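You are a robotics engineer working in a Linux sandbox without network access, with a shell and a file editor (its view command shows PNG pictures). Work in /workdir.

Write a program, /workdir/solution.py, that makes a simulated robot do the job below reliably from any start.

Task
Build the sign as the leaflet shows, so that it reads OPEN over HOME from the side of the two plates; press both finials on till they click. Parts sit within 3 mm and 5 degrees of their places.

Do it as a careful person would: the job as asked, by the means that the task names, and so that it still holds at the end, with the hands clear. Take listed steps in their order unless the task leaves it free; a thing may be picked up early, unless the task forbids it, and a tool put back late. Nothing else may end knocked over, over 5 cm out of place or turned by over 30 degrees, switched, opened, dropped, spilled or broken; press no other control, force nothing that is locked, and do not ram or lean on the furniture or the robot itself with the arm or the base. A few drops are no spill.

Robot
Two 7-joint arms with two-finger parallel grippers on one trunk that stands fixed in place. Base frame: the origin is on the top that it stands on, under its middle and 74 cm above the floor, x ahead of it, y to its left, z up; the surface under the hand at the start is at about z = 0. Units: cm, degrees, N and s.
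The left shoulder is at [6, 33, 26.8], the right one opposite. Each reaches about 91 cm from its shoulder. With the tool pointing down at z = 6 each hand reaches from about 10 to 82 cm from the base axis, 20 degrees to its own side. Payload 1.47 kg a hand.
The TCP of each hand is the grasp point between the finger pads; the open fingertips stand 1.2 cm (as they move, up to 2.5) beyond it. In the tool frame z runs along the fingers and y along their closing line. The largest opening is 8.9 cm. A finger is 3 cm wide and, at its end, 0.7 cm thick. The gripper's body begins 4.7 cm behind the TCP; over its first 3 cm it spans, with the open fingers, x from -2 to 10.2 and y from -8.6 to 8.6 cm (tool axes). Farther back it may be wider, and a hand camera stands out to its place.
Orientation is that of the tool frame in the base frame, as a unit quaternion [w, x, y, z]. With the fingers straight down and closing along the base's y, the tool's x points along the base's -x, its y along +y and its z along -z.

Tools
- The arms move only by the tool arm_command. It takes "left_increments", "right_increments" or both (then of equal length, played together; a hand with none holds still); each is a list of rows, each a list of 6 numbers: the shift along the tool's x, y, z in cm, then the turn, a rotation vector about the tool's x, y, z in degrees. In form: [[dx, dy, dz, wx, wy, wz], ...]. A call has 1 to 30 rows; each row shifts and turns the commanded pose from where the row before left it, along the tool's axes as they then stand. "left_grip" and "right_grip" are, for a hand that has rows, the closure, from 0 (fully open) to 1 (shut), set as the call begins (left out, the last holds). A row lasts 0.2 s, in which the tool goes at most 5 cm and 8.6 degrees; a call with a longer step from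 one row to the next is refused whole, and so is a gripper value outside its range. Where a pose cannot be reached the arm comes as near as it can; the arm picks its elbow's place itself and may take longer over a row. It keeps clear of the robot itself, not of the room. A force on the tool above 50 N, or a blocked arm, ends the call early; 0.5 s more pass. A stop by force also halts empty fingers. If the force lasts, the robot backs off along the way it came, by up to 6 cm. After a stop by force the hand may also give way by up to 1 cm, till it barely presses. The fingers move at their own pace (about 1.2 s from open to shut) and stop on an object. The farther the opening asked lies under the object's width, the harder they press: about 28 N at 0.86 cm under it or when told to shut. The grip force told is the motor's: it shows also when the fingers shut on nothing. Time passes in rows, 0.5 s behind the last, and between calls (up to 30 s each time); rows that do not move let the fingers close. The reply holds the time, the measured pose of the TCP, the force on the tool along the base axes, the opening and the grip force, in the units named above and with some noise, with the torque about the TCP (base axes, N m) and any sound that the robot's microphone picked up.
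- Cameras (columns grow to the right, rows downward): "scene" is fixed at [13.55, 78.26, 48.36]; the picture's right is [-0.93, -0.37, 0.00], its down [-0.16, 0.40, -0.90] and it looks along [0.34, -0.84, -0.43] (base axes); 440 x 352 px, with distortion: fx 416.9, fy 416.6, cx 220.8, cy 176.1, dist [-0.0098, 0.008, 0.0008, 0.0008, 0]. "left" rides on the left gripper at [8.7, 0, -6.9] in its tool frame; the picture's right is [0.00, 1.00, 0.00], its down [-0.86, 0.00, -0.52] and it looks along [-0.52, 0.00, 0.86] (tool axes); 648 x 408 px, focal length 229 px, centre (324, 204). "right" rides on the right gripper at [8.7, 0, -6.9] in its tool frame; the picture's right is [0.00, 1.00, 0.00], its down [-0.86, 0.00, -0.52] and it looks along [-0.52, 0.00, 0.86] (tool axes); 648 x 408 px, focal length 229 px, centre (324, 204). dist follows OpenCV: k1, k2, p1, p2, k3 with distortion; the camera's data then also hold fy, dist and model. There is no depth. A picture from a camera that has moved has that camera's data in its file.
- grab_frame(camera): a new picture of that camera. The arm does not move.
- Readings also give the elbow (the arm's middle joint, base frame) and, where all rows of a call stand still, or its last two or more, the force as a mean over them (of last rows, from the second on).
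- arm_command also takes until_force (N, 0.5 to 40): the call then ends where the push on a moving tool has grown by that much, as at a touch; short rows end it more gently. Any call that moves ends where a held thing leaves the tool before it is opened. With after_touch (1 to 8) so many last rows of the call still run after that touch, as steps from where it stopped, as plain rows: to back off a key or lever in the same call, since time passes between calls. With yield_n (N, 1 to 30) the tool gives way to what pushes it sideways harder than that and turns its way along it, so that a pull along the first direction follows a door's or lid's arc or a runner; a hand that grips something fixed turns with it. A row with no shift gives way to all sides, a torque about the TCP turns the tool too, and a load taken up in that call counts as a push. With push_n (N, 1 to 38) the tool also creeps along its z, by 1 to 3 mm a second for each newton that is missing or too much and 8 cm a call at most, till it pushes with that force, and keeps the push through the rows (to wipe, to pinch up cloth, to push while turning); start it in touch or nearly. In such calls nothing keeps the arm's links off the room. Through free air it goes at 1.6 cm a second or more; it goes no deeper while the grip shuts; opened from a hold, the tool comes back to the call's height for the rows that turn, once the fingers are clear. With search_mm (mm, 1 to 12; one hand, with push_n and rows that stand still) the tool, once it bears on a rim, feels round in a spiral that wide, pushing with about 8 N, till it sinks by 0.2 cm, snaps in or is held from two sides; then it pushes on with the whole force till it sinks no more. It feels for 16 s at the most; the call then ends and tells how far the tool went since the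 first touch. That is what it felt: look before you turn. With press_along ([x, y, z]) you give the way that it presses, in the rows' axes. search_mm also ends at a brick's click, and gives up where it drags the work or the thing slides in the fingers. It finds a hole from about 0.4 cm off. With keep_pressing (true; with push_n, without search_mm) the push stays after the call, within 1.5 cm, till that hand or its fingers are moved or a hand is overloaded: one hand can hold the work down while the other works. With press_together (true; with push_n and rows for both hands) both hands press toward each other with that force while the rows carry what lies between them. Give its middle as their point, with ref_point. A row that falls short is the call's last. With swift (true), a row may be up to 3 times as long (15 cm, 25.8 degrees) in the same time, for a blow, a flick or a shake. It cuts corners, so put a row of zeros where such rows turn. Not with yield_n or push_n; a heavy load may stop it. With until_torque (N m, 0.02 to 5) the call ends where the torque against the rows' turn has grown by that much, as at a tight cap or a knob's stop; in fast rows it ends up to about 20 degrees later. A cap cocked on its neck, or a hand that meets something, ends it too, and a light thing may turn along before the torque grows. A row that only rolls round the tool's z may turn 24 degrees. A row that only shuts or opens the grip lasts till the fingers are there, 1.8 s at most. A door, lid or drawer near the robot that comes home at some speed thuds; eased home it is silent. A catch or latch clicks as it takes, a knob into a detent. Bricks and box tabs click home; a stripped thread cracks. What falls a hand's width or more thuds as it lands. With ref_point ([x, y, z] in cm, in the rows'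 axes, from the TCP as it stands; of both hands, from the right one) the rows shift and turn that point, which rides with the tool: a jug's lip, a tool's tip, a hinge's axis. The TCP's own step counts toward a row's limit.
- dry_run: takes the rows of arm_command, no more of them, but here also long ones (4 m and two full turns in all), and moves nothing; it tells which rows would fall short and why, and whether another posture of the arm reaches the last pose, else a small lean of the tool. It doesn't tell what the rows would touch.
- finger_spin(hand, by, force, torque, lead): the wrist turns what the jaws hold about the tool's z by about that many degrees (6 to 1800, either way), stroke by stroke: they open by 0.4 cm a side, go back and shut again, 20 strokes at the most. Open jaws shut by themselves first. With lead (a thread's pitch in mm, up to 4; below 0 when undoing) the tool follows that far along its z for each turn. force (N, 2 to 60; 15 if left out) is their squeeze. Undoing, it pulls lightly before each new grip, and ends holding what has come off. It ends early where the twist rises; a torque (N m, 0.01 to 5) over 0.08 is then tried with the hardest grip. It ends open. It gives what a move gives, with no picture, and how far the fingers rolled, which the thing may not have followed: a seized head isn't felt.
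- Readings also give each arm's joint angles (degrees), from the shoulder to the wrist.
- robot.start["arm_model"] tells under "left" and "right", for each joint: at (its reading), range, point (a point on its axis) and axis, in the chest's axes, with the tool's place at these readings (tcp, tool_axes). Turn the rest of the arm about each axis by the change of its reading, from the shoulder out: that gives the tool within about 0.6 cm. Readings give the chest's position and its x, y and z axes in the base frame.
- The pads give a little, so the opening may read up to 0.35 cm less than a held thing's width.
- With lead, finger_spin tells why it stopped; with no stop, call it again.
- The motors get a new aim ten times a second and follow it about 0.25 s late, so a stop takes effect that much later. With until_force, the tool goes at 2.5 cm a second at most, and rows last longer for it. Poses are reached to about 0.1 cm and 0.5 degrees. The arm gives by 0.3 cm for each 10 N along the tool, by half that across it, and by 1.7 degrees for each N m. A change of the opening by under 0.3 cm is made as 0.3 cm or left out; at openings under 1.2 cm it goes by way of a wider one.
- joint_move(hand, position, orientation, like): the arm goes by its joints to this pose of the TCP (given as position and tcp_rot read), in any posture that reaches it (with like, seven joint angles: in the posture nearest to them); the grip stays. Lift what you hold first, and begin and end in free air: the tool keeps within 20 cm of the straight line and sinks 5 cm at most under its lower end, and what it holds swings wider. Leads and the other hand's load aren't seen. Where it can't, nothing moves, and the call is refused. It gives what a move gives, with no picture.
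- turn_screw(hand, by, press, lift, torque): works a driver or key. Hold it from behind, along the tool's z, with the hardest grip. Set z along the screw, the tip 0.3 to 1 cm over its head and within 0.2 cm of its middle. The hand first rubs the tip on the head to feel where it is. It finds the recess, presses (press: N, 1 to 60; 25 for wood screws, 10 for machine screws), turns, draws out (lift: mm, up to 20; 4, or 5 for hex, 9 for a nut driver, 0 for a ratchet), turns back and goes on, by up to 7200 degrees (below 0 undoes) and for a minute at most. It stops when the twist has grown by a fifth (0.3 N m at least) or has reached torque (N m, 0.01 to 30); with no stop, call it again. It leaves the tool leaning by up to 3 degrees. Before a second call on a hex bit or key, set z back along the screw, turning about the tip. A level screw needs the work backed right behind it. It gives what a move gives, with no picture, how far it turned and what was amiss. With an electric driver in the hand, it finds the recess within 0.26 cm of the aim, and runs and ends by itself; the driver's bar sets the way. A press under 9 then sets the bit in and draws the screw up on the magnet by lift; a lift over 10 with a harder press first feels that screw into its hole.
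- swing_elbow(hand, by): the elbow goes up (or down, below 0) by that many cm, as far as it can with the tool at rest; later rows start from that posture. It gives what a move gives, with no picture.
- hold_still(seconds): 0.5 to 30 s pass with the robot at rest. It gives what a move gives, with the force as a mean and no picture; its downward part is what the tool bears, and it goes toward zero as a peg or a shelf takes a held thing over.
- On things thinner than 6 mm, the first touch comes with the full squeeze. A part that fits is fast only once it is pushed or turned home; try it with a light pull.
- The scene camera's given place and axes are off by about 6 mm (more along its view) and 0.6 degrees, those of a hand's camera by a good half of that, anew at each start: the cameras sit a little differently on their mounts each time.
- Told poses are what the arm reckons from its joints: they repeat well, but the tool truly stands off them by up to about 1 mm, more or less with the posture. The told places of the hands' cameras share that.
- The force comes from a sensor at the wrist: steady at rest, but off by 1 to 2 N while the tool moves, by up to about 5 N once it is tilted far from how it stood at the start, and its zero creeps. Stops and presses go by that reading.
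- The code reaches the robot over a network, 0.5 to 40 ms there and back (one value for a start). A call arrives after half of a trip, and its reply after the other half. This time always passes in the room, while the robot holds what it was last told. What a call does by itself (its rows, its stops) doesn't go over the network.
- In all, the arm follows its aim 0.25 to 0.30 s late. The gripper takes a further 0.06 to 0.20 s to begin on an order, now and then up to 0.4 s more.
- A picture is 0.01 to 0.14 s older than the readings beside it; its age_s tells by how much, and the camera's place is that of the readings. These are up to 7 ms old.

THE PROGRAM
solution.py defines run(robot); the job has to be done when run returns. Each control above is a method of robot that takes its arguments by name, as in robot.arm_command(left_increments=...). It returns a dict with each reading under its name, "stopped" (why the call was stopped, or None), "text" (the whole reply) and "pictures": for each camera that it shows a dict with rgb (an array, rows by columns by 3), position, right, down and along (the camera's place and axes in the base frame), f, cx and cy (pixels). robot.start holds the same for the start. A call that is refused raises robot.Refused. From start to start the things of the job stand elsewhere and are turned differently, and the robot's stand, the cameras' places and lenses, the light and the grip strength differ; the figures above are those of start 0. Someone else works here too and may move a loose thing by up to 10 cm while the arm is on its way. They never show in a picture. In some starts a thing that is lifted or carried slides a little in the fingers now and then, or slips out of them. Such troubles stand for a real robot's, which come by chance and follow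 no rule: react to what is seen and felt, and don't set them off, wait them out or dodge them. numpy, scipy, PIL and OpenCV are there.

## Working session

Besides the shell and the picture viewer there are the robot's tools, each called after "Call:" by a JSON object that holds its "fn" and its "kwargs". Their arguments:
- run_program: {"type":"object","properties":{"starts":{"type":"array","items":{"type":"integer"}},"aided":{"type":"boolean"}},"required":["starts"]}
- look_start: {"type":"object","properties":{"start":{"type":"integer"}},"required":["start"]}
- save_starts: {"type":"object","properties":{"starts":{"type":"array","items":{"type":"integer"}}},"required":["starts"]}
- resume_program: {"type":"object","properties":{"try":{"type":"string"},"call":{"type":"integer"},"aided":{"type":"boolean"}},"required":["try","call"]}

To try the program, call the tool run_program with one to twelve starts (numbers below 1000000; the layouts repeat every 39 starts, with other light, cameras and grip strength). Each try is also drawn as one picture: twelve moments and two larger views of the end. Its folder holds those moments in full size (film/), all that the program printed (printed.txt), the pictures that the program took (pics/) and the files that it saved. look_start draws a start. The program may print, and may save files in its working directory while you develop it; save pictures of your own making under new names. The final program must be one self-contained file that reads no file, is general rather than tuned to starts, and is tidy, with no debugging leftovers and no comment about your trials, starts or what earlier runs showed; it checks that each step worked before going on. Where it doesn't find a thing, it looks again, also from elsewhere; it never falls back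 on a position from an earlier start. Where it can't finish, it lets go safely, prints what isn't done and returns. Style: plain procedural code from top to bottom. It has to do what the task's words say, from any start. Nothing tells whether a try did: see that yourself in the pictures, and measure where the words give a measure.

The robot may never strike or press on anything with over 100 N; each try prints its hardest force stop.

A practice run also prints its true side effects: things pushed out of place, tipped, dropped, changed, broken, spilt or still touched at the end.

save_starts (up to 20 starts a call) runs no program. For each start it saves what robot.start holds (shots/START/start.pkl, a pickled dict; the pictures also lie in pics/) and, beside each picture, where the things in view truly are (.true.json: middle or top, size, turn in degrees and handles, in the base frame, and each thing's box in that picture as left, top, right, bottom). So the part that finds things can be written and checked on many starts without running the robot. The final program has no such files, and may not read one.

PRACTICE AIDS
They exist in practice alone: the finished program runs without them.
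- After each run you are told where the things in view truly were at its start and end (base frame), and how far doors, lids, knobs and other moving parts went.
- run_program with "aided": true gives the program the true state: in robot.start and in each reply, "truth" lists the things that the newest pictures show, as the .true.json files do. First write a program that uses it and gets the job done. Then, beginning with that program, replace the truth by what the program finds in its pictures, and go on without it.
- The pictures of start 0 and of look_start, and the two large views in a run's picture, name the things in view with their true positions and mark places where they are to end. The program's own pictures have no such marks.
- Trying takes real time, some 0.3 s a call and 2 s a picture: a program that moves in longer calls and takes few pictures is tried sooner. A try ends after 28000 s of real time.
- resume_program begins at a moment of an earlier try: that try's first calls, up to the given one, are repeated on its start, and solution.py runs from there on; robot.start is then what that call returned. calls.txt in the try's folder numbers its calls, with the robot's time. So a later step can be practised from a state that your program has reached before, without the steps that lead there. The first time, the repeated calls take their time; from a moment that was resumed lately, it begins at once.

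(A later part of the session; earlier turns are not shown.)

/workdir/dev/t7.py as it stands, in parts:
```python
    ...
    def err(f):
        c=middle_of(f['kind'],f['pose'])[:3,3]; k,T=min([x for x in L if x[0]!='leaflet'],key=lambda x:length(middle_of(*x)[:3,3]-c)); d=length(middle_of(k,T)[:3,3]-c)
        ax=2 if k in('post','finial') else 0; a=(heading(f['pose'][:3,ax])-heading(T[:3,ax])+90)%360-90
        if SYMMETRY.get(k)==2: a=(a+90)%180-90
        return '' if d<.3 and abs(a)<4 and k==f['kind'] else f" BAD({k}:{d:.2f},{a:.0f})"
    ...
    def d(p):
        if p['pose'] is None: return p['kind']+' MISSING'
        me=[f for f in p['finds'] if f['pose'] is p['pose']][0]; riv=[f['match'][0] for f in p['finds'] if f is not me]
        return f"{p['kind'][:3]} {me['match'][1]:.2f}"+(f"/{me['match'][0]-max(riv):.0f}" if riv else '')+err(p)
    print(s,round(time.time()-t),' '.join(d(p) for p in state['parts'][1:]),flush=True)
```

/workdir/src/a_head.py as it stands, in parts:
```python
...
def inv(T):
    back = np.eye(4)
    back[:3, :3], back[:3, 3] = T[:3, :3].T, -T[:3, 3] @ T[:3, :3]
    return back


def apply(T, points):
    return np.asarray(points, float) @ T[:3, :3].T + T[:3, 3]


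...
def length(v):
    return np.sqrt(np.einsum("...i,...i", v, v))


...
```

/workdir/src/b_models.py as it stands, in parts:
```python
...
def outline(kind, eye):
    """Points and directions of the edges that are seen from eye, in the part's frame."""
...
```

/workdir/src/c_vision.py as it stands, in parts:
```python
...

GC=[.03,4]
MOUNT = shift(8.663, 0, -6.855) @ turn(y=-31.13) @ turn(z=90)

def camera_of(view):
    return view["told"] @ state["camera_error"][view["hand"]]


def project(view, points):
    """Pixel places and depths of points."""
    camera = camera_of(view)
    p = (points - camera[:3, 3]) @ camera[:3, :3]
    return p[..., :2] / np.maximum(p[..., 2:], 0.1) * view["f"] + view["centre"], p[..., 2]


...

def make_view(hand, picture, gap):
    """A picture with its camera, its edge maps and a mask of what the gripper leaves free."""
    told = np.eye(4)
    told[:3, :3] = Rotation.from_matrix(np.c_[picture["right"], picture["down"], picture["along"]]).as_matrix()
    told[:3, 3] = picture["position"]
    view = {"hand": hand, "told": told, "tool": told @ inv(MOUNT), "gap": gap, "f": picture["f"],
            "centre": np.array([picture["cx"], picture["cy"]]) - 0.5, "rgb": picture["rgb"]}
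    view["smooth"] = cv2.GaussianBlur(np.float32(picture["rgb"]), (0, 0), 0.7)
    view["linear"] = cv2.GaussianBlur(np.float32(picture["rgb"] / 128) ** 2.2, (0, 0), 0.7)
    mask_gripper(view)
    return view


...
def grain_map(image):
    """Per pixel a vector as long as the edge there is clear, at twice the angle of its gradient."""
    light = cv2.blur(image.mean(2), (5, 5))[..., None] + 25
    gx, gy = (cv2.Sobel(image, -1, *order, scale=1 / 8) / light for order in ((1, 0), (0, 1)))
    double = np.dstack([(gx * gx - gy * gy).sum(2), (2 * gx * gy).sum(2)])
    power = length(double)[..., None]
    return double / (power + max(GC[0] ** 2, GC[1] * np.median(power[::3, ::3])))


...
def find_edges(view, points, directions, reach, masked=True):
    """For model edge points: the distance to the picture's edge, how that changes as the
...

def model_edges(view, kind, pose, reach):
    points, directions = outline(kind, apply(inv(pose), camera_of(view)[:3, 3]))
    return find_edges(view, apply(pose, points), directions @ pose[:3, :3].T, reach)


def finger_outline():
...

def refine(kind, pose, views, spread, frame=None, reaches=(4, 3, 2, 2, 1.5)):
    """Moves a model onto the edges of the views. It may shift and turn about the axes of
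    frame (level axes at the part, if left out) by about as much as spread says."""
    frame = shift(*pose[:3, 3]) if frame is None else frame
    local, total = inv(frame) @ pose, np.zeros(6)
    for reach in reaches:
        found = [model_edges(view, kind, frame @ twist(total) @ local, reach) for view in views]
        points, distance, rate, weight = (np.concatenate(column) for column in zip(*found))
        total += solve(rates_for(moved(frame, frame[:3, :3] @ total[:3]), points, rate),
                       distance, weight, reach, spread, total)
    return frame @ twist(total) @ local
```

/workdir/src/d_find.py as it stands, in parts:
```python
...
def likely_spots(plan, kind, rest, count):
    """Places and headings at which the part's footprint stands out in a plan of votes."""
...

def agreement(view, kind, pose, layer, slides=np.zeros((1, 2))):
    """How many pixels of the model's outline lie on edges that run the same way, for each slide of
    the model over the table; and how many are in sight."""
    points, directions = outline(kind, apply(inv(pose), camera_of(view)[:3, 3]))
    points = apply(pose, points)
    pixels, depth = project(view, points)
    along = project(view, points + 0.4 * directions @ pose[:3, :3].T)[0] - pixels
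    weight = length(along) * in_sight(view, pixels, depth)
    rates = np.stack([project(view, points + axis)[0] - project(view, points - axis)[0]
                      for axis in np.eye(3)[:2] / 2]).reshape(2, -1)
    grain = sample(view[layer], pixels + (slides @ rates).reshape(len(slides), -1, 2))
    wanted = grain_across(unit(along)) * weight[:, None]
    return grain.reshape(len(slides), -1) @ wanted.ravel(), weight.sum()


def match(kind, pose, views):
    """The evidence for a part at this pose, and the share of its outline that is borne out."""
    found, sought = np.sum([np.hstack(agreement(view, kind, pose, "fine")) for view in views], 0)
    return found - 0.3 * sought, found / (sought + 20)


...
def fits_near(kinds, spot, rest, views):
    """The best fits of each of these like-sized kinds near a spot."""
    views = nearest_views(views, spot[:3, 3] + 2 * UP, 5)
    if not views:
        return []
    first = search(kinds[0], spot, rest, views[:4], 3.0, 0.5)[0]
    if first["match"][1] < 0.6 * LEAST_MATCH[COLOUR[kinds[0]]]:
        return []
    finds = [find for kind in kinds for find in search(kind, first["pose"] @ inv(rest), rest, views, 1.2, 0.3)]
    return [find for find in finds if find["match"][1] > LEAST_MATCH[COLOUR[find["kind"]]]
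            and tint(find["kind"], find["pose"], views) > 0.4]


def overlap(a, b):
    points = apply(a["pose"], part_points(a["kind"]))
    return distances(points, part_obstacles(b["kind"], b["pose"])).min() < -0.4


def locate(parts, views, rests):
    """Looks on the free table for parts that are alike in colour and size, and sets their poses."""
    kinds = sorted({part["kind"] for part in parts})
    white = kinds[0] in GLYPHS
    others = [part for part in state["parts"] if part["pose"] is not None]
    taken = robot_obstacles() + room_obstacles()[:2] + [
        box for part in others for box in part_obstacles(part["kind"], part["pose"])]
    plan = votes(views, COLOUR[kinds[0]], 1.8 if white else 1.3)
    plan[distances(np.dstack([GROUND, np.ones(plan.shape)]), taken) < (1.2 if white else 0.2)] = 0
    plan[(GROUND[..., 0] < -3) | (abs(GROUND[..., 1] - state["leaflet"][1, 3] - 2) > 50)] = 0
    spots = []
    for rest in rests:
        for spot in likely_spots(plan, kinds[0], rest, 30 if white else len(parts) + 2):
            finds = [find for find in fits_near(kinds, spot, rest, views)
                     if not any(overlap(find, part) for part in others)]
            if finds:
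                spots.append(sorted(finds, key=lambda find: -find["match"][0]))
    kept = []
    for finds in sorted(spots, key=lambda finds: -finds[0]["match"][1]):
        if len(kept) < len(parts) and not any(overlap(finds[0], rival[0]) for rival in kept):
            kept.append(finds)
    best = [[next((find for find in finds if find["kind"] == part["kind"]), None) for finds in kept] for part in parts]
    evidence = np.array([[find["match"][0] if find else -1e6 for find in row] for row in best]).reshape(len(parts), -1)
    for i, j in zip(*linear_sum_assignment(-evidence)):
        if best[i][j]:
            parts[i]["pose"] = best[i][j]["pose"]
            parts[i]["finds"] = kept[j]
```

```bash
cd /workdir; python - <<'E'
s=open('/workdir/src/c_vision.py').read()
s=s.replace('max(GC[0] ** 2, GC[1] * np.median','max(0.03 ** 2, 4 * np.median').replace('GC=[.03,4]\n','')
s=s.replace('''def model_edges(view, kind, pose, reach):
    points, directions = outline(kind, apply(inv(pose), camera_of(view)[:3, 3]))
    return find_edges(view, apply(pose, points), directions @ pose[:3, :3].T, reach)
''','''def hidden(points, eye, obstacles):
    covered = np.zeros(len(points), bool)
    for pose, half, radius in obstacles:
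        start = apply(inv(pose), eye)
        sides = np.array([-1, 1])[:, None, None] * (half + radius + 0.1)
        shares = (sides - start) / (apply(inv(pose), points) - start + 1e-9)
        enters, leaves = shares.min(0).max(1), shares.max(0).min(1)
        covered |= (enters < np.minimum(leaves, 1)) & (leaves > 0)
    return covered


def seen_outline(view, kind, pose, cover=()):
    """A part's outline in base axes, without what the obstacles in cover hide."""
    eye = camera_of(view)[:3, 3]
    points, directions = outline(kind, apply(inv(pose), eye))
    points = apply(pose, points)
    seen = ~hidden(points, eye, cover)
    return points[seen], directions[seen] @ pose[:3, :3].T


def model_edges(view, kind, pose, reach, cover=()):
    return find_edges(view, *seen_outline(view, kind, pose, cover), reach)
''')
s=s.replace('frame=None, reaches=(4, 3, 2, 2, 1.5)):','frame=None, reaches=(4, 3, 2, 2, 1.5), cover=()):').replace('@ local, reach) for view','@ local, reach, cover) for view')
s=s.replace('''def make_view(hand, picture, gap):''','''def make_view(hand, picture, gap):''')
open('/workdir/src/c_vision.py','w').write(s)

s=open('/workdir/src/d_find.py').read()
s=s.replace('''def agreement(view, kind, pose, layer, slides=np.zeros((1, 2))):''','''def agreement(view, kind, pose, layer, slides=np.zeros((1, 2)), cover=()):''')
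s=s.replace('''    points, directions = outline(kind, apply(inv(pose), camera_of(view)[:3, 3]))
    points = apply(pose, points)
    pixels, depth = project(view, points)
    along = project(view, points + 0.4 * directions @ pose[:3, :3].T)[0] - pixels''','''    points, directions = seen_outline(view, kind, pose, cover)
    pixels, depth = project(view, points)
    along = project(view, points + 0.4 * directions)[0] - pixels''')
s=s.replace('def match(kind, pose, views):','def match(kind, pose, views, cover=()):').replace('agreement(view, kind, pose, "fine"))','agreement(view, kind, pose, "fine", cover=cover))')
s=s.replace('rest, views, 1.2, 0.3)]','rest, views, 1.8, 0.36)]')
a=s.index('    spots = []\n    for rest in rests:')
s=s[:a]+'''    kept = []
    for rest in rests:
        for spot in likely_spots(plan, kinds[0], rest, 30 if white else len(parts) + 2):
            sure = [finds[0] for finds in kept if finds[0]["match"][1] > 0.48]
            if white and len(rests) == 1 and (len(sure) >= len(parts) or any(
                    length(spot[:3, 3] - find["pose"][:3, 3]) < 3.2 for find in sure)):
                continue
            finds = [find for find in fits_near(kinds, spot, rest, views)
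                     if not any(overlap(find, part) for part in others)]
            if finds:
                kept = best_apart(kept + [sorted(finds, key=lambda find: -find["match"][0])])
    assign(parts, kept[:len(parts)])


def best_apart(spots):
    """Of lists of rival fits, the best ones that don't overlap, best first."""
    kept = []
    for finds in sorted(spots, key=lambda finds: -finds[0]["match"][1]):
        if not any(overlap(finds[0], rival[0]) for rival in kept):
            kept.append(finds)
    return kept


def assign(parts, spots):
    """Shares out spots among parts so that the evidence is greatest; notes how sure each one is."""
    best = [[next((find for find in finds if find["kind"] == part["kind"]), None) for finds in spots] for part in parts]
    evidence = np.array([[find["match"][0] if find else -1e6 for find in row] for row in best])
    for i, j in zip(*linear_sum_assignment(-evidence.reshape(len(parts), -1))):
        if best[i][j]:
            rivals = [find["match"][0] for find in spots[j] if find is not best[i][j]]
            parts[i]["pose"] = best[i][j]["pose"]
            parts[i]["sure"] = best[i][j]["match"][1] > 0.44 and evidence[i, j] - max(rivals, default=-1e6) > 60
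            parts[i]["dbg"] = best[i][j]["match"][1], evidence[i, j] - max(rivals, default=-999)
'''
open('/workdir/src/d_find.py','w').write(s)
E
cd dev; python - <<'E'
s=open('t7.py').read()
a=s.index("        me=[f for"); b=s.index("    print(s,round")
s=s[:a]+"        return f\"{p['kind'][:3]} {p['dbg'][0]:.2f}\"+(f\"/{p['dbg'][1]:.0f}\" if p['dbg'][1]<100 else '')+err(p)\n"+s[b:]
open('t7.py','w').write(s)
E
export OMP_NUM_THREADS=1 OPENBLAS_NUM_THREADS=1; (python t7.py 0 3 5 7 19 20 > /tmp/a.txt 2>&1 &  python t7.py 21 22 23 24 29 30 > /tmp/b.txt 2>&1; wait); cat /tmp/a.txt /tmp/b.txt
```

```text
0 47 rai 0.93 day 0.88 tim 0.81 pos 0.83 pos 0.83 fin 0.71 fin 0.62 H 0.62/43 O 0.54/70 M 0.50/80 E 0.61 O 0.58 P 0.35/3 BAD(P:22.02,185) E 0.56/21 N 0.41/-235 BAD(P:0.09,179)
3 33 rai 0.94 day 0.87 tim 0.81 pos 0.80 pos 0.80 fin 0.70 fin 0.66 H 0.60 O 0.63 M 0.64 E 0.66 O 0.59/82 P 0.65 E 0.66 N 0.69
5 34 rai 0.90 day 0.85 tim 0.78 pos 0.75 pos 0.74 fin 0.64 fin 0.52 H 0.63 O 0.51 M 0.57/60 E 0.61/84 O 0.65 P 0.62 E 0.69/48 N 0.60
7 35 rai 0.93 day 0.89 tim 0.77 pos 0.75 pos 0.78 fin 0.69 fin 0.73 H 0.61 O 0.58 M 0.59 E 0.62/65 O 0.62/53 P 0.69/96 E 0.69/9 N 0.56
19 44 rai 0.90 day 0.87 tim 0.73 pos 0.77 pos 0.75 fin 0.70 fin 0.68 H 0.58 O 0.53 M 0.35 E 0.47 O 0.56 P 0.69 E 0.47 N 0.53
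20 37 rai 0.91 day 0.85 tim 0.72 pos 0.76 pos 0.78 fin 0.73 fin 0.71 H 0.62 O 0.52 M 0.50 E 0.62/60 O 0.57/82 P 0.58 E 0.73/48 N 0.61
21 41 rai 0.92 day 0.88 tim 0.79 pos 0.77 pos 0.82 fin 0.71 fin 0.70 H 0.50/71 O 0.58 M 0.45/75 E 0.54/12 O 0.53/74 P 0.61 E 0.65 N 0.55/86
22 33 rai 0.93 day 0.92 tim 0.73 pos 0.79 pos 0.79 fin 0.80 fin 0.71 H 0.51 O 0.65 M 0.57 E 0.49/83 O 0.59 P 0.69 E 0.57/54 N 0.55/98
23 40 rai 0.92 day 0.84 tim 0.78 pos 0.71 pos 0.78 fin 0.65 fin 0.59/65 H 0.61 O 0.59 M 0.53 E 0.58 O 0.52/95 P 0.60/97 E 0.53/61 N 0.60/75
24 47 rai 0.85 day 0.81 tim 0.75 pos 0.73 pos 0.73 fin 0.66 fin 0.70 H 0.43 O 0.65/20 M 0.65 E 0.64 O 0.44 P 0.58 E 0.59/91 N 0.46
29 38 rai 0.92 day 0.76 tim 0.81 pos 0.80 pos 0.78 fin 0.72 fin 0.70 H 0.55/74 O 0.56 M 0.57/76 E 0.64/55 O 0.58 P 0.70 E 0.61 N 0.64
30 45 rai 0.92 day 0.88 tim 0.82 pos 0.72 pos 0.73 fin 0.66 fin 0.61/66 H 0.48/84 O 0.61/55 M 0.59/47 E 0.54 O 0.55/67 P 0.66 E 0.55/7 N 0.55
```

```bash
cd /workdir; wc -l src/*.py dev/*.py; cat src/a_head.py src/b_models.py
```

```text
   69 src/a_head.py
  163 src/b_models.py
  195 src/c_vision.py
  255 src/d_find.py
  216 src/e_arm.py
  129 src/f_move.py
  109 src/g_plan.py
   47 dev/base.py
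   23 dev/col.py
   39 dev/geo.py
   36 dev/kin.py
    5 dev/lay.py
   26 dev/lib.py
   10 dev/mont.py
   24 dev/ortho.py
   20 dev/rect.py
   13 dev/show.py
    9 dev/sv.py
   15 dev/t1.py
   27 dev/t10.py
   26 dev/t11.py
    9 dev/t12.py
   26 dev/t13.py
   10 dev/t14.py
    7 dev/t15.py
   14 dev/t16.py
   10 dev/t2.py
    8 dev/t3.py
   20 dev/t4.py
   13 dev/t5.py
   51 dev/t6.py
   18 dev/t7.py
   13 dev/t8.py
   19 dev/t9.py
   14 dev/tile.py
   30 dev/tp.py
   13 dev/truth.py
 1731 total
"""Builds the OPEN HOME sign in the order of its leaflet.

The hand cameras find the parts by matching solid models to the edges in the
pictures. Each part is then gripped, looked at in the hand, felt into its place
and checked there. Lengths are in cm, angles in degrees, poses are 4 x 4 matrices.
"""
from functools import lru_cache

import cv2
import numpy as np
from scipy.optimize import linear_sum_assignment
from scipy.spatial.transform import Rotation

HANDS = ("left", "right")
state = {}


# ---------------------------------------------------------------- poses

def shift(x=0.0, y=0.0, z=0.0):
    T = np.eye(4)
    T[:3, 3] = x, y, z
    return T


def turn(x=0.0, y=0.0, z=0.0):
    T = np.eye(4)
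    T[:3, :3] = Rotation.from_rotvec([x, y, z], degrees=True).as_matrix()
    return T


def inv(T):
    back = np.eye(4)
    back[:3, :3], back[:3, 3] = T[:3, :3].T, -T[:3, 3] @ T[:3, :3]
    return back


def apply(T, points):
    return np.asarray(points, float) @ T[:3, :3].T + T[:3, 3]


def rotvec(T):
    return Rotation.from_matrix(T[:3, :3]).as_rotvec(degrees=True)


def length(v):
    return np.sqrt(np.einsum("...i,...i", v, v))


def unit(v):
    return v / (length(v)[..., None] + 1e-12)


def heading(v):
    return np.degrees(np.arctan2(v[1], v[0]))


def moved(T, by):
    """The pose T shifted by a vector in base axes."""
    return shift(*by) @ T


def twist(step):
    return shift(*step[:3]) @ turn(*step[3:])


DOWN = turn(y=180)
UP = np.array([0.0, 0.0, 1.0])


# ---------------------------------------------------------------- the kit
# A part's frame lies in the middle of its underside: x to the reader's right,
# y away from the reader, z up.

SIZE = {"plinth": (35.0, 11.2, 3.0), "rail": (33.6, 3.4, 2.2), "post": (1.8, 1.8, 13.0),
        "finial": (2.7, 2.7, 3.4), "day": (12.0, 1.6, 3.6), "time": (7.0, 1.6, 3.6),
        "leaflet": (42.0, 19.3, 26.5), **dict.fromkeys("HOMEPN", (4.4, 1.8, 6.9))}
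COLOUR = {"plinth": "wood", "rail": "wood", "post": "blue", "finial": "blue",
          "day": "red", "time": "green", **dict.fromkeys("HOMEPN", "white")}
SYMMETRY = {"post": 4, "finial": 12, **dict.fromkeys(("H", "O", "M", "rail", "day", "time"), 2)}
LETTER_X = (-9.3, -3.1, 3.1, 9.3)
POST_X = (-15.0, 15.0)
ROW_Y, PLATE_Y = 1.6, -3.6
PLATE_X = {"day": -4.5, "time": 7.0}
PLAY = 0.1
FOOT, GLYPH_THICKNESS = 1.6, 1.4
SHOULDER, PIN_RADIUS = 9.4, 0.45
BALL_RADIUS, COLLAR_RADIUS, COLLAR_HEIGHT, BORE_RADIUS = 1.33, 1.12, 0.86, 0.58
BALL = np.array([0.0, 0.0, 2.05])
LEAFLET_FACE, LEAFLET_LEAN = 31.0, 29.7


def arc(x, y, a, b, start=0, end=345):
    t = np.radians(np.arange(start, end + 1, 15))
    return list(zip(x + a * np.cos(t), y + b * np.sin(t)))


def oblong(x, y, width, depth):
    a, b = width / 2, depth / 2
    return [(x - a, y - b), (x + a, y - b), (x + a, y + b), (x - a, y + b)]


# Outlines run anticlockwise, holes clockwise.
GLYPHS = {
    "H": [[(-2.08, 1.6), (-1.05, 1.6), (-1.05, 4.05), (1.05, 4.05), (1.05, 1.6), (2.08, 1.6), (2.08, 6.9),
           (1.05, 6.9), (1.05, 5), (-1.05, 5), (-1.05, 6.9), (-2.08, 6.9)]],
    "O": [arc(0, 4.22, 2.16, 2.68), arc(0, 4.22, 1.1, 1.65)[::-1]],
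    "M": [[(-2.08, 1.6), (-1.07, 1.6), (-1.07, 4.4), (-0.53, 3.1), (0.53, 3.1), (1.07, 4.4), (1.07, 1.6),
           (2.08, 1.6), (2.08, 6.9), (0.85, 6.9), (0, 4.55), (-0.85, 6.9), (-2.08, 6.9)]],
    "E": [[(-2.08, 1.6), (2.08, 1.6), (2.08, 2.8), (-1.04, 2.8), (-1.04, 3.85), (1.5, 3.85), (1.5, 4.9),
           (-1.04, 4.9), (-1.04, 5.92), (2.08, 5.92), (2.08, 6.9), (-2.08, 6.9)]],
    "P": [[(-2.05, 1.6), (-1, 1.6), (-1, 3.66), *arc(0.45, 5.28, 1.62, 1.62, -90, 90), (-2.05, 6.9)],
          [(-1, 4.68), *arc(0.45, 5.28, 0.6, 0.6, -90, 90), (-1, 5.88)][::-1]],
    "N": [[(-2.08, 1.6), (-1.05, 1.6), (-1.05, 5.1), (0.83, 1.6), (2.08, 1.6), (2.08, 6.9), (1.05, 6.9),
           (1.05, 3.45), (-0.82, 6.9), (-2.08, 6.9)]],
}


def edge(a, b, normal_a, normal_b, step):
    """Samples of an edge, as rows of point, direction and the normals of its two faces."""
    a, b = np.array(a, float), np.array(b, float)
    n = max(1, int(round(length(b - a) / step)))
    points = a + np.outer((np.arange(n) + 0.5) / n, b - a)
    return np.stack(np.broadcast_arrays(points, unit(b - a), normal_a, normal_b), 1)


def prism(loop, low, high, step):
    """Edges of an outline in x and y that is drawn out along z."""
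    corners = np.c_[np.array(loop, float), np.zeros(len(loop))]
    ahead = np.roll(corners, -1, 0)
    normals = np.cross(unit(ahead - corners), UP)
    rows = []
    for a, b, normal, before in zip(corners, ahead, normals, np.roll(normals, 1, 0)):
        rows.append(edge(a + low * UP, b + low * UP, normal, -UP, step))
        rows.append(edge(a + high * UP, b + high * UP, normal, UP, step))
        if normal @ before < 0.9 and np.cross(before, normal)[2] > 0:
            rows.append(edge(a + low * UP, a + high * UP, normal, before, step))
    return np.concatenate(rows)


def rim(loop, z, step, facing=UP):
    """Edges round an opening in a level face."""
    return np.concatenate([edge((*a, z), (*b, z), facing, facing, step)
                           for a, b in zip(loop, loop[1:] + loop[:1])])


@lru_cache(None)
def edges_of(kind):
    width, depth, height = SIZE[kind]
    if kind in GLYPHS:
        glyph = np.concatenate([prism(loop, -GLYPH_THICKNESS / 2, GLYPH_THICKNESS / 2, 0.45)
                                for loop in GLYPHS[kind]]) @ turn(x=90)[:3, :3].T
        return np.concatenate([glyph[glyph[:, 0, 2] > FOOT + 0.05],
                               prism(oblong(0, 0, width, depth), 0, FOOT, 0.45)])
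    if kind == "plinth":
        slots = [oblong(x, ROW_Y, 4.4 + PLAY, 1.8 + PLAY) for x in LETTER_X]
        slots += [oblong(x, ROW_Y, 1.8 + PLAY, 1.8 + PLAY) for x in POST_X]
        slots += [oblong(x, PLATE_Y, SIZE[k][0] + PLAY, 1.6 + PLAY) for k, x in PLATE_X.items()]
        return np.concatenate([rim(oblong(0, 0, width, depth), height, 1.0)]
                              + [rim(slot, height, 0.4) for slot in slots])
    if kind == "rail":
        slots = [oblong(x, 0, 4.4 + PLAY, 1.8 + PLAY) for x in LETTER_X]
        slots += [arc(x, 0, 0.58, 0.58) for x in POST_X]
        return np.concatenate([prism(oblong(0, 0, width, depth), 0, height, 0.8)]
                              + [rim(slot, height, 0.4) for slot in slots])
    if kind == "leaflet":
        return rim(oblong(0, LEAFLET_FACE / 2 + 0.2, width, LEAFLET_FACE - 0.2), 0.3, 0.7) @ turn(x=90 - LEAFLET_LEAN)[:3, :3].T
    if kind == "post":
        return prism(oblong(0, 0, width, depth), 0, SHOULDER, 0.35)
    if kind == "finial":
        return np.concatenate([prism(arc(0, 0, COLLAR_RADIUS, COLLAR_RADIUS), 0, COLLAR_HEIGHT, 1.0),
                               rim(arc(0, 0, BORE_RADIUS, BORE_RADIUS)[::2], 0, 1.0, -UP)])
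    return prism(oblong(0, 0, width, depth), 0, height, 0.4)


@lru_cache(None)
def glyph_mask(kind):
    """The letter's face in 0.5 mm cells, a little shrunk."""
    mask = np.zeros((160, 120), np.uint8)
    cv2.fillPoly(mask, [np.int32(np.round(np.array(loop) * 20 + (60, 10))) for loop in GLYPHS[kind]], 1)
    return cv2.erode(mask, np.ones((3, 3), np.uint8)) > 0


def inside(kind, p):
    """Which points lie within the part, for parts that can hide their own edges."""
    x, y, z = p[..., 0], p[..., 1], p[..., 2]
    if kind in GLYPHS:
        face = glyph_mask(kind)[np.clip(z * 20 + 10.5, 0, 159).astype(int),
                                np.clip(x * 20 + 60.5, 0, 119).astype(int)]
        return ((face & (abs(y) < GLYPH_THICKNESS / 2 - 0.03))
                | ((abs(x) < 2.17) & (abs(y) < 0.87) & (z > 0.03) & (z < FOOT - 0.03)))
    if kind == "finial":
        return ((length(p - BALL) < BALL_RADIUS - 0.03)
                | ((np.hypot(x, y) < COLLAR_RADIUS - 0.04) & (z > 0.03) & (z < COLLAR_HEIGHT - 0.03)))
    return (abs(x) < 0.87) & (abs(y) < 0.87) & (z > 0.03) & (z < SHOULDER - 0.03)


def ball_outline(centre, radius, eye, count):
    sight = unit(eye - centre)
    side = unit(np.cross(sight, (0.13, 0.29, 0.95)))
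    t = np.linspace(0, 2 * np.pi, count, endpoint=False)[:, None]
    out = np.cos(t) * side + np.sin(t) * np.cross(sight, side)
    lean = radius / length(eye - centre)
    return centre + radius * (out * np.sqrt(max(0, 1 - lean ** 2)) + lean * sight), np.cross(sight, out)


def shaft_outline(radius, low, high, eye, count):
    side = unit(np.cross(eye, UP)) * radius
    axis = np.outer(np.linspace(low, high, count), UP)
    return np.concatenate([axis + side, axis - side]), np.tile(UP, (2 * count, 1))


def outline(kind, eye):
    """Points and directions of the edges that are seen from eye, in the part's frame."""
    rows = edges_of(kind)
    sight = unit(eye - rows[:, 0])
    rows = rows[np.einsum("nij,nj->ni", rows[:, 2:], sight).max(1) > 0.02]
    pieces = [(rows[:, 0], rows[:, 1])]
    if kind == "finial":
        pieces += [ball_outline(BALL, BALL_RADIUS, eye, 36), shaft_outline(COLLAR_RADIUS, 0.1, 0.76, eye, 5)]
    if kind == "post":
        tip = SIZE["post"][2] - PIN_RADIUS
        points, directions = ball_outline(tip * UP, PIN_RADIUS, eye, 12)
        pieces += [shaft_outline(PIN_RADIUS, SHOULDER + 0.2, tip, eye, 10),
                   (points[points[:, 2] > tip], directions[points[:, 2] > tip])]
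    points, directions = (np.concatenate(column) for column in zip(*pieces))
    if kind in GLYPHS or kind in ("finial", "post"):
        rays = points[:, None] + unit(eye - points)[:, None] * 0.15 * 1.3 ** np.arange(14)[:, None]
        seen = ~inside(kind, rays).any(1)
        points, directions = points[seen], directions[seen]
    return points, directions
```

```bash
cd /workdir; cat src/c_vision.py
```

```text
# ---------------------------------------------------------------- pictures

MOUNT = shift(8.663, 0, -6.855) @ turn(y=-31.13) @ turn(z=90)


def camera_of(view):
    return view["told"] @ state["camera_error"][view["hand"]]


def project(view, points):
    """Pixel places and depths of points."""
    camera = camera_of(view)
    p = (points - camera[:3, 3]) @ camera[:3, :3]
    return p[..., :2] / np.maximum(p[..., 2:], 0.1) * view["f"] + view["centre"], p[..., 2]


def sample(image, pixels, mode=cv2.INTER_LINEAR):
    flat = pixels.reshape(-1, 2)
    padded = np.zeros((len(flat) // 256 + 1, 256, 2), np.float32)
    padded.reshape(-1, 2)[:len(flat)] = flat
    values = cv2.remap(image, padded, None, mode).reshape(-1, *image.shape[2:])
    return values[:len(flat)].reshape(pixels.shape[:-1] + image.shape[2:])


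def make_view(hand, picture, gap):
    """A picture with its camera, its edge maps and a mask of what the gripper leaves free."""
    told = np.eye(4)
    told[:3, :3] = Rotation.from_matrix(np.c_[picture["right"], picture["down"], picture["along"]]).as_matrix()
    told[:3, 3] = picture["position"]
    view = {"hand": hand, "told": told, "tool": told @ inv(MOUNT), "gap": gap, "f": picture["f"],
            "centre": np.array([picture["cx"], picture["cy"]]) - 0.5, "rgb": picture["rgb"]}
    view["smooth"] = cv2.GaussianBlur(np.float32(picture["rgb"]), (0, 0), 0.7)
    view["linear"] = cv2.GaussianBlur(np.float32(picture["rgb"] / 128) ** 2.2, (0, 0), 0.7)
    mask_gripper(view)
    return view


def mask_gripper(view):
    view["free"] = free_mask(view)
    view["fine"] = grain_map(view["smooth"]) * view["free"][..., None]
    view["coarse"] = cv2.GaussianBlur(view["fine"], (0, 0), 1.5)


def grain_map(image):
    """Per pixel a vector as long as the edge there is clear, at twice the angle of its gradient."""
    light = cv2.blur(image.mean(2), (5, 5))[..., None] + 25
    gx, gy = (cv2.Sobel(image, -1, *order, scale=1 / 8) / light for order in ((1, 0), (0, 1)))
    double = np.dstack([(gx * gx - gy * gy).sum(2), (2 * gx * gy).sum(2)])
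    power = length(double)[..., None]
    return double / (power + max(0.03 ** 2, 4 * np.median(power[::3, ::3])))


def grain_across(along):
    """The grain that edges with these directions in the picture have."""
    dx, dy = along[..., 0], along[..., 1]
    return np.stack([dy * dy - dx * dx, -2 * dx * dy], -1)


def free_mask(view):
    mask = np.ones(view["rgb"].shape[:2], np.uint8)
    for points in gripper_hulls(view["gap"]):
        pixels, _ = project(view, apply(view["tool"], points))
        cv2.fillConvexPoly(mask, cv2.convexHull(np.int32(np.round(pixels))), 0)
    mask[[0, -1]] = mask[:, [0, -1]] = 0
    return cv2.erode(mask, np.ones((7, 7), np.uint8))


def in_sight(view, pixels, depth):
    return (sample(view["free"], pixels, cv2.INTER_NEAREST) > 0) & (depth > 3)


# ---------------------------------------------------------------- the gripper's shape

# Straight edges of an open finger's outline, in tool axes.
FINGER_EDGES = np.array([[(1.52, 5.13, 1.03), (1.52, 4.64, 1.03)], [(1.52, 5.2, 0.85), (1.51, 5.22, -0.49)],
                         [(0.72, 5.9, -0.12), (0.71, 5.92, -2.36)], [(1.12, 4.43, 1.01), (-1.03, 4.45, 1.05)],
                         [(-1.4, 4.43, 0.78), (-1.43, 4.44, -2.41)], [(0.61, 6.7, -3.46), (0.6, 7.44, -4.18)]])


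def fingertip(gap):
    """How far the fingertips stand beyond the TCP at this opening."""
    return np.interp(gap, (0, 1.8, 3.6, 5.3, 7, 8.9), (2.45, 2.5, 2.43, 2.23, 1.85, 1.22))


def corners(xs, ys, zs):
    return np.array([(x, y, z) for x in xs for y in ys for z in zs], float)


def gripper_hulls(gap):
    """Convex pieces of the fingers, their links and the body, in tool axes."""
    g, tip = gap / 2, fingertip(gap)
    hulls = [np.r_[corners((-2.2, 2.2), (-5.2, 5.2), (-4.7,)), corners((-3, 3), (-5.3, 5.3), (-9,))]]
    for side in (1, -1):
        pad = np.r_[corners((-1.55, 1.55), (g, g + 0.7), (tip,)),
                    corners((-1.55, 1.55), (g, g + 1.4), (tip - 1, tip - 4))]
        link = np.r_[corners((-1.5, 1.5), (g + 0.3, g + 1.5), (tip - 3.7, tip - 5.3)),
                     corners((-1.5, 1.5), (1.2,), (-4.7,))]
        knuckle = np.r_[corners((-0.7, 0.7), (g + 1.4,), (tip - 4, tip - 5.5)),
                        corners((-0.7, 0.7), (g + 4.95,), (tip - 6.6, tip - 7.4)),
                        corners((-0.7, 0.7), (4.5,), (-7.5,))]
        hulls += [piece * (1, side, 1) for piece in (pad, link, knuckle)]
    return hulls


# ---------------------------------------------------------------- fitting models to edges

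def find_edges(view, points, directions, reach, masked=True):
    """For model edge points: the distance to the picture's edge, how that changes as the
    point moves, and a weight. Points that aren't in sight are left out."""
    pixels, depth = project(view, points)
    along = project(view, points + 0.02 * directions)[0] - pixels
    seen = length(along) * depth > 0.004 * view["f"]
    if masked:
        seen &= in_sight(view, pixels, depth)
    points, pixels, along = points[seen], pixels[seen], unit(along[seen])
    if not len(points):
        return points, np.zeros(0), points, np.zeros(0)
    normal = along[:, ::-1] * (1, -1)
    offsets = np.arange(-reach - 1, reach + 1.01, 0.5)
    line = pixels[:, None] + offsets[:, None] * normal[:, None]
    profile = sum(sample(view["linear"], line + k * along[:, None]) for k in (-1, 0, 1)) / 3
    slope = length(profile[:, 2:] - profile[:, :-2]) / (profile.mean((1, 2))[:, None] + 0.1)
    middle, before, after, offsets = slope[:, 1:-1], slope[:, :-2], slope[:, 2:], offsets[2:-2]
    strength = middle / (middle + 0.08) * ((middle >= before) & (middle > after))
    best = np.arange(len(points)), (strength * np.exp(-(offsets / reach) ** 2)).argmax(1)
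    bend = np.minimum(before[best] - 2 * middle[best] + after[best], -1e-9)
    distance = offsets[best[1]] + np.clip(0.25 * (before[best] - after[best]) / bend, -0.25, 0.25)
    rate = np.stack([((project(view, points + 0.01 * axis)[0] - pixels) * normal).sum(1) * 100
                     for axis in np.eye(3)], 1)
    return points, distance, rate, strength[best] ** 2


def hidden(points, eye, obstacles):
    covered = np.zeros(len(points), bool)
    for pose, half, radius in obstacles:
        start = apply(inv(pose), eye)
        sides = np.array([-1, 1])[:, None, None] * (half + radius + 0.1)
        shares = (sides - start) / (apply(inv(pose), points) - start + 1e-9)
        enters, leaves = shares.min(0).max(1), shares.max(0).min(1)
        covered |= (enters < np.minimum(leaves, 1)) & (leaves > 0)
    return covered


def seen_outline(view, kind, pose, cover=()):
    """A part's outline in base axes, without what the obstacles in cover hide."""
    eye = camera_of(view)[:3, 3]
    points, directions = outline(kind, apply(inv(pose), eye))
    points = apply(pose, points)
    seen = ~hidden(points, eye, cover)
    return points[seen], directions[seen] @ pose[:3, :3].T


def model_edges(view, kind, pose, reach, cover=()):
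    return find_edges(view, *seen_outline(view, kind, pose, cover), reach)


def finger_outline():
    return np.concatenate([edge(a * (1, side, 1), b * (1, side, 1), UP, UP, 0.25)
                           for a, b in FINGER_EDGES for side in (1, -1)])


def finger_edges(view, reach):
    rows = finger_outline()
    return find_edges(view, apply(view["tool"], rows[:, 0]), rows[:, 1] @ view["tool"][:3, :3].T, reach, False)


def rates_for(frame, points, rate):
    """How the pixel distances change with a shift and a turn about the frame's own axes."""
    rate = rate @ frame[:3, :3]
    return np.c_[rate, np.radians(np.cross(apply(inv(frame), points), rate))]


def solve(rates, distance, weight, reach, spread, so_far):
    """One robust least-squares step; spread tells how far each unknown may go from its start."""
    prior = 1 / np.maximum(spread, 1e-4) ** 2
    step = np.zeros(len(prior))
    for scale in (reach / 2, reach / 4):
        w = weight / (1 + ((distance - rates @ step) / max(scale, 0.5)) ** 2)
        step = np.linalg.solve(rates.T * w @ rates + np.diag(prior), rates.T @ (w * distance) - prior * so_far)
    return step


def refine(kind, pose, views, spread, frame=None, reaches=(4, 3, 2, 2, 1.5), cover=()):
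    """Moves a model onto the edges of the views. It may shift and turn about the axes of
    frame (level axes at the part, if left out) by about as much as spread says."""
    frame = shift(*pose[:3, 3]) if frame is None else frame
    local, total = inv(frame) @ pose, np.zeros(6)
    for reach in reaches:
        found = [model_edges(view, kind, frame @ twist(total) @ local, reach, cover) for view in views]
        points, distance, rate, weight = (np.concatenate(column) for column in zip(*found))
        total += solve(rates_for(moved(frame, frame[:3, :3] @ total[:3]), points, rate),
                       distance, weight, reach, spread, total)
    return frame @ twist(total) @ local
```

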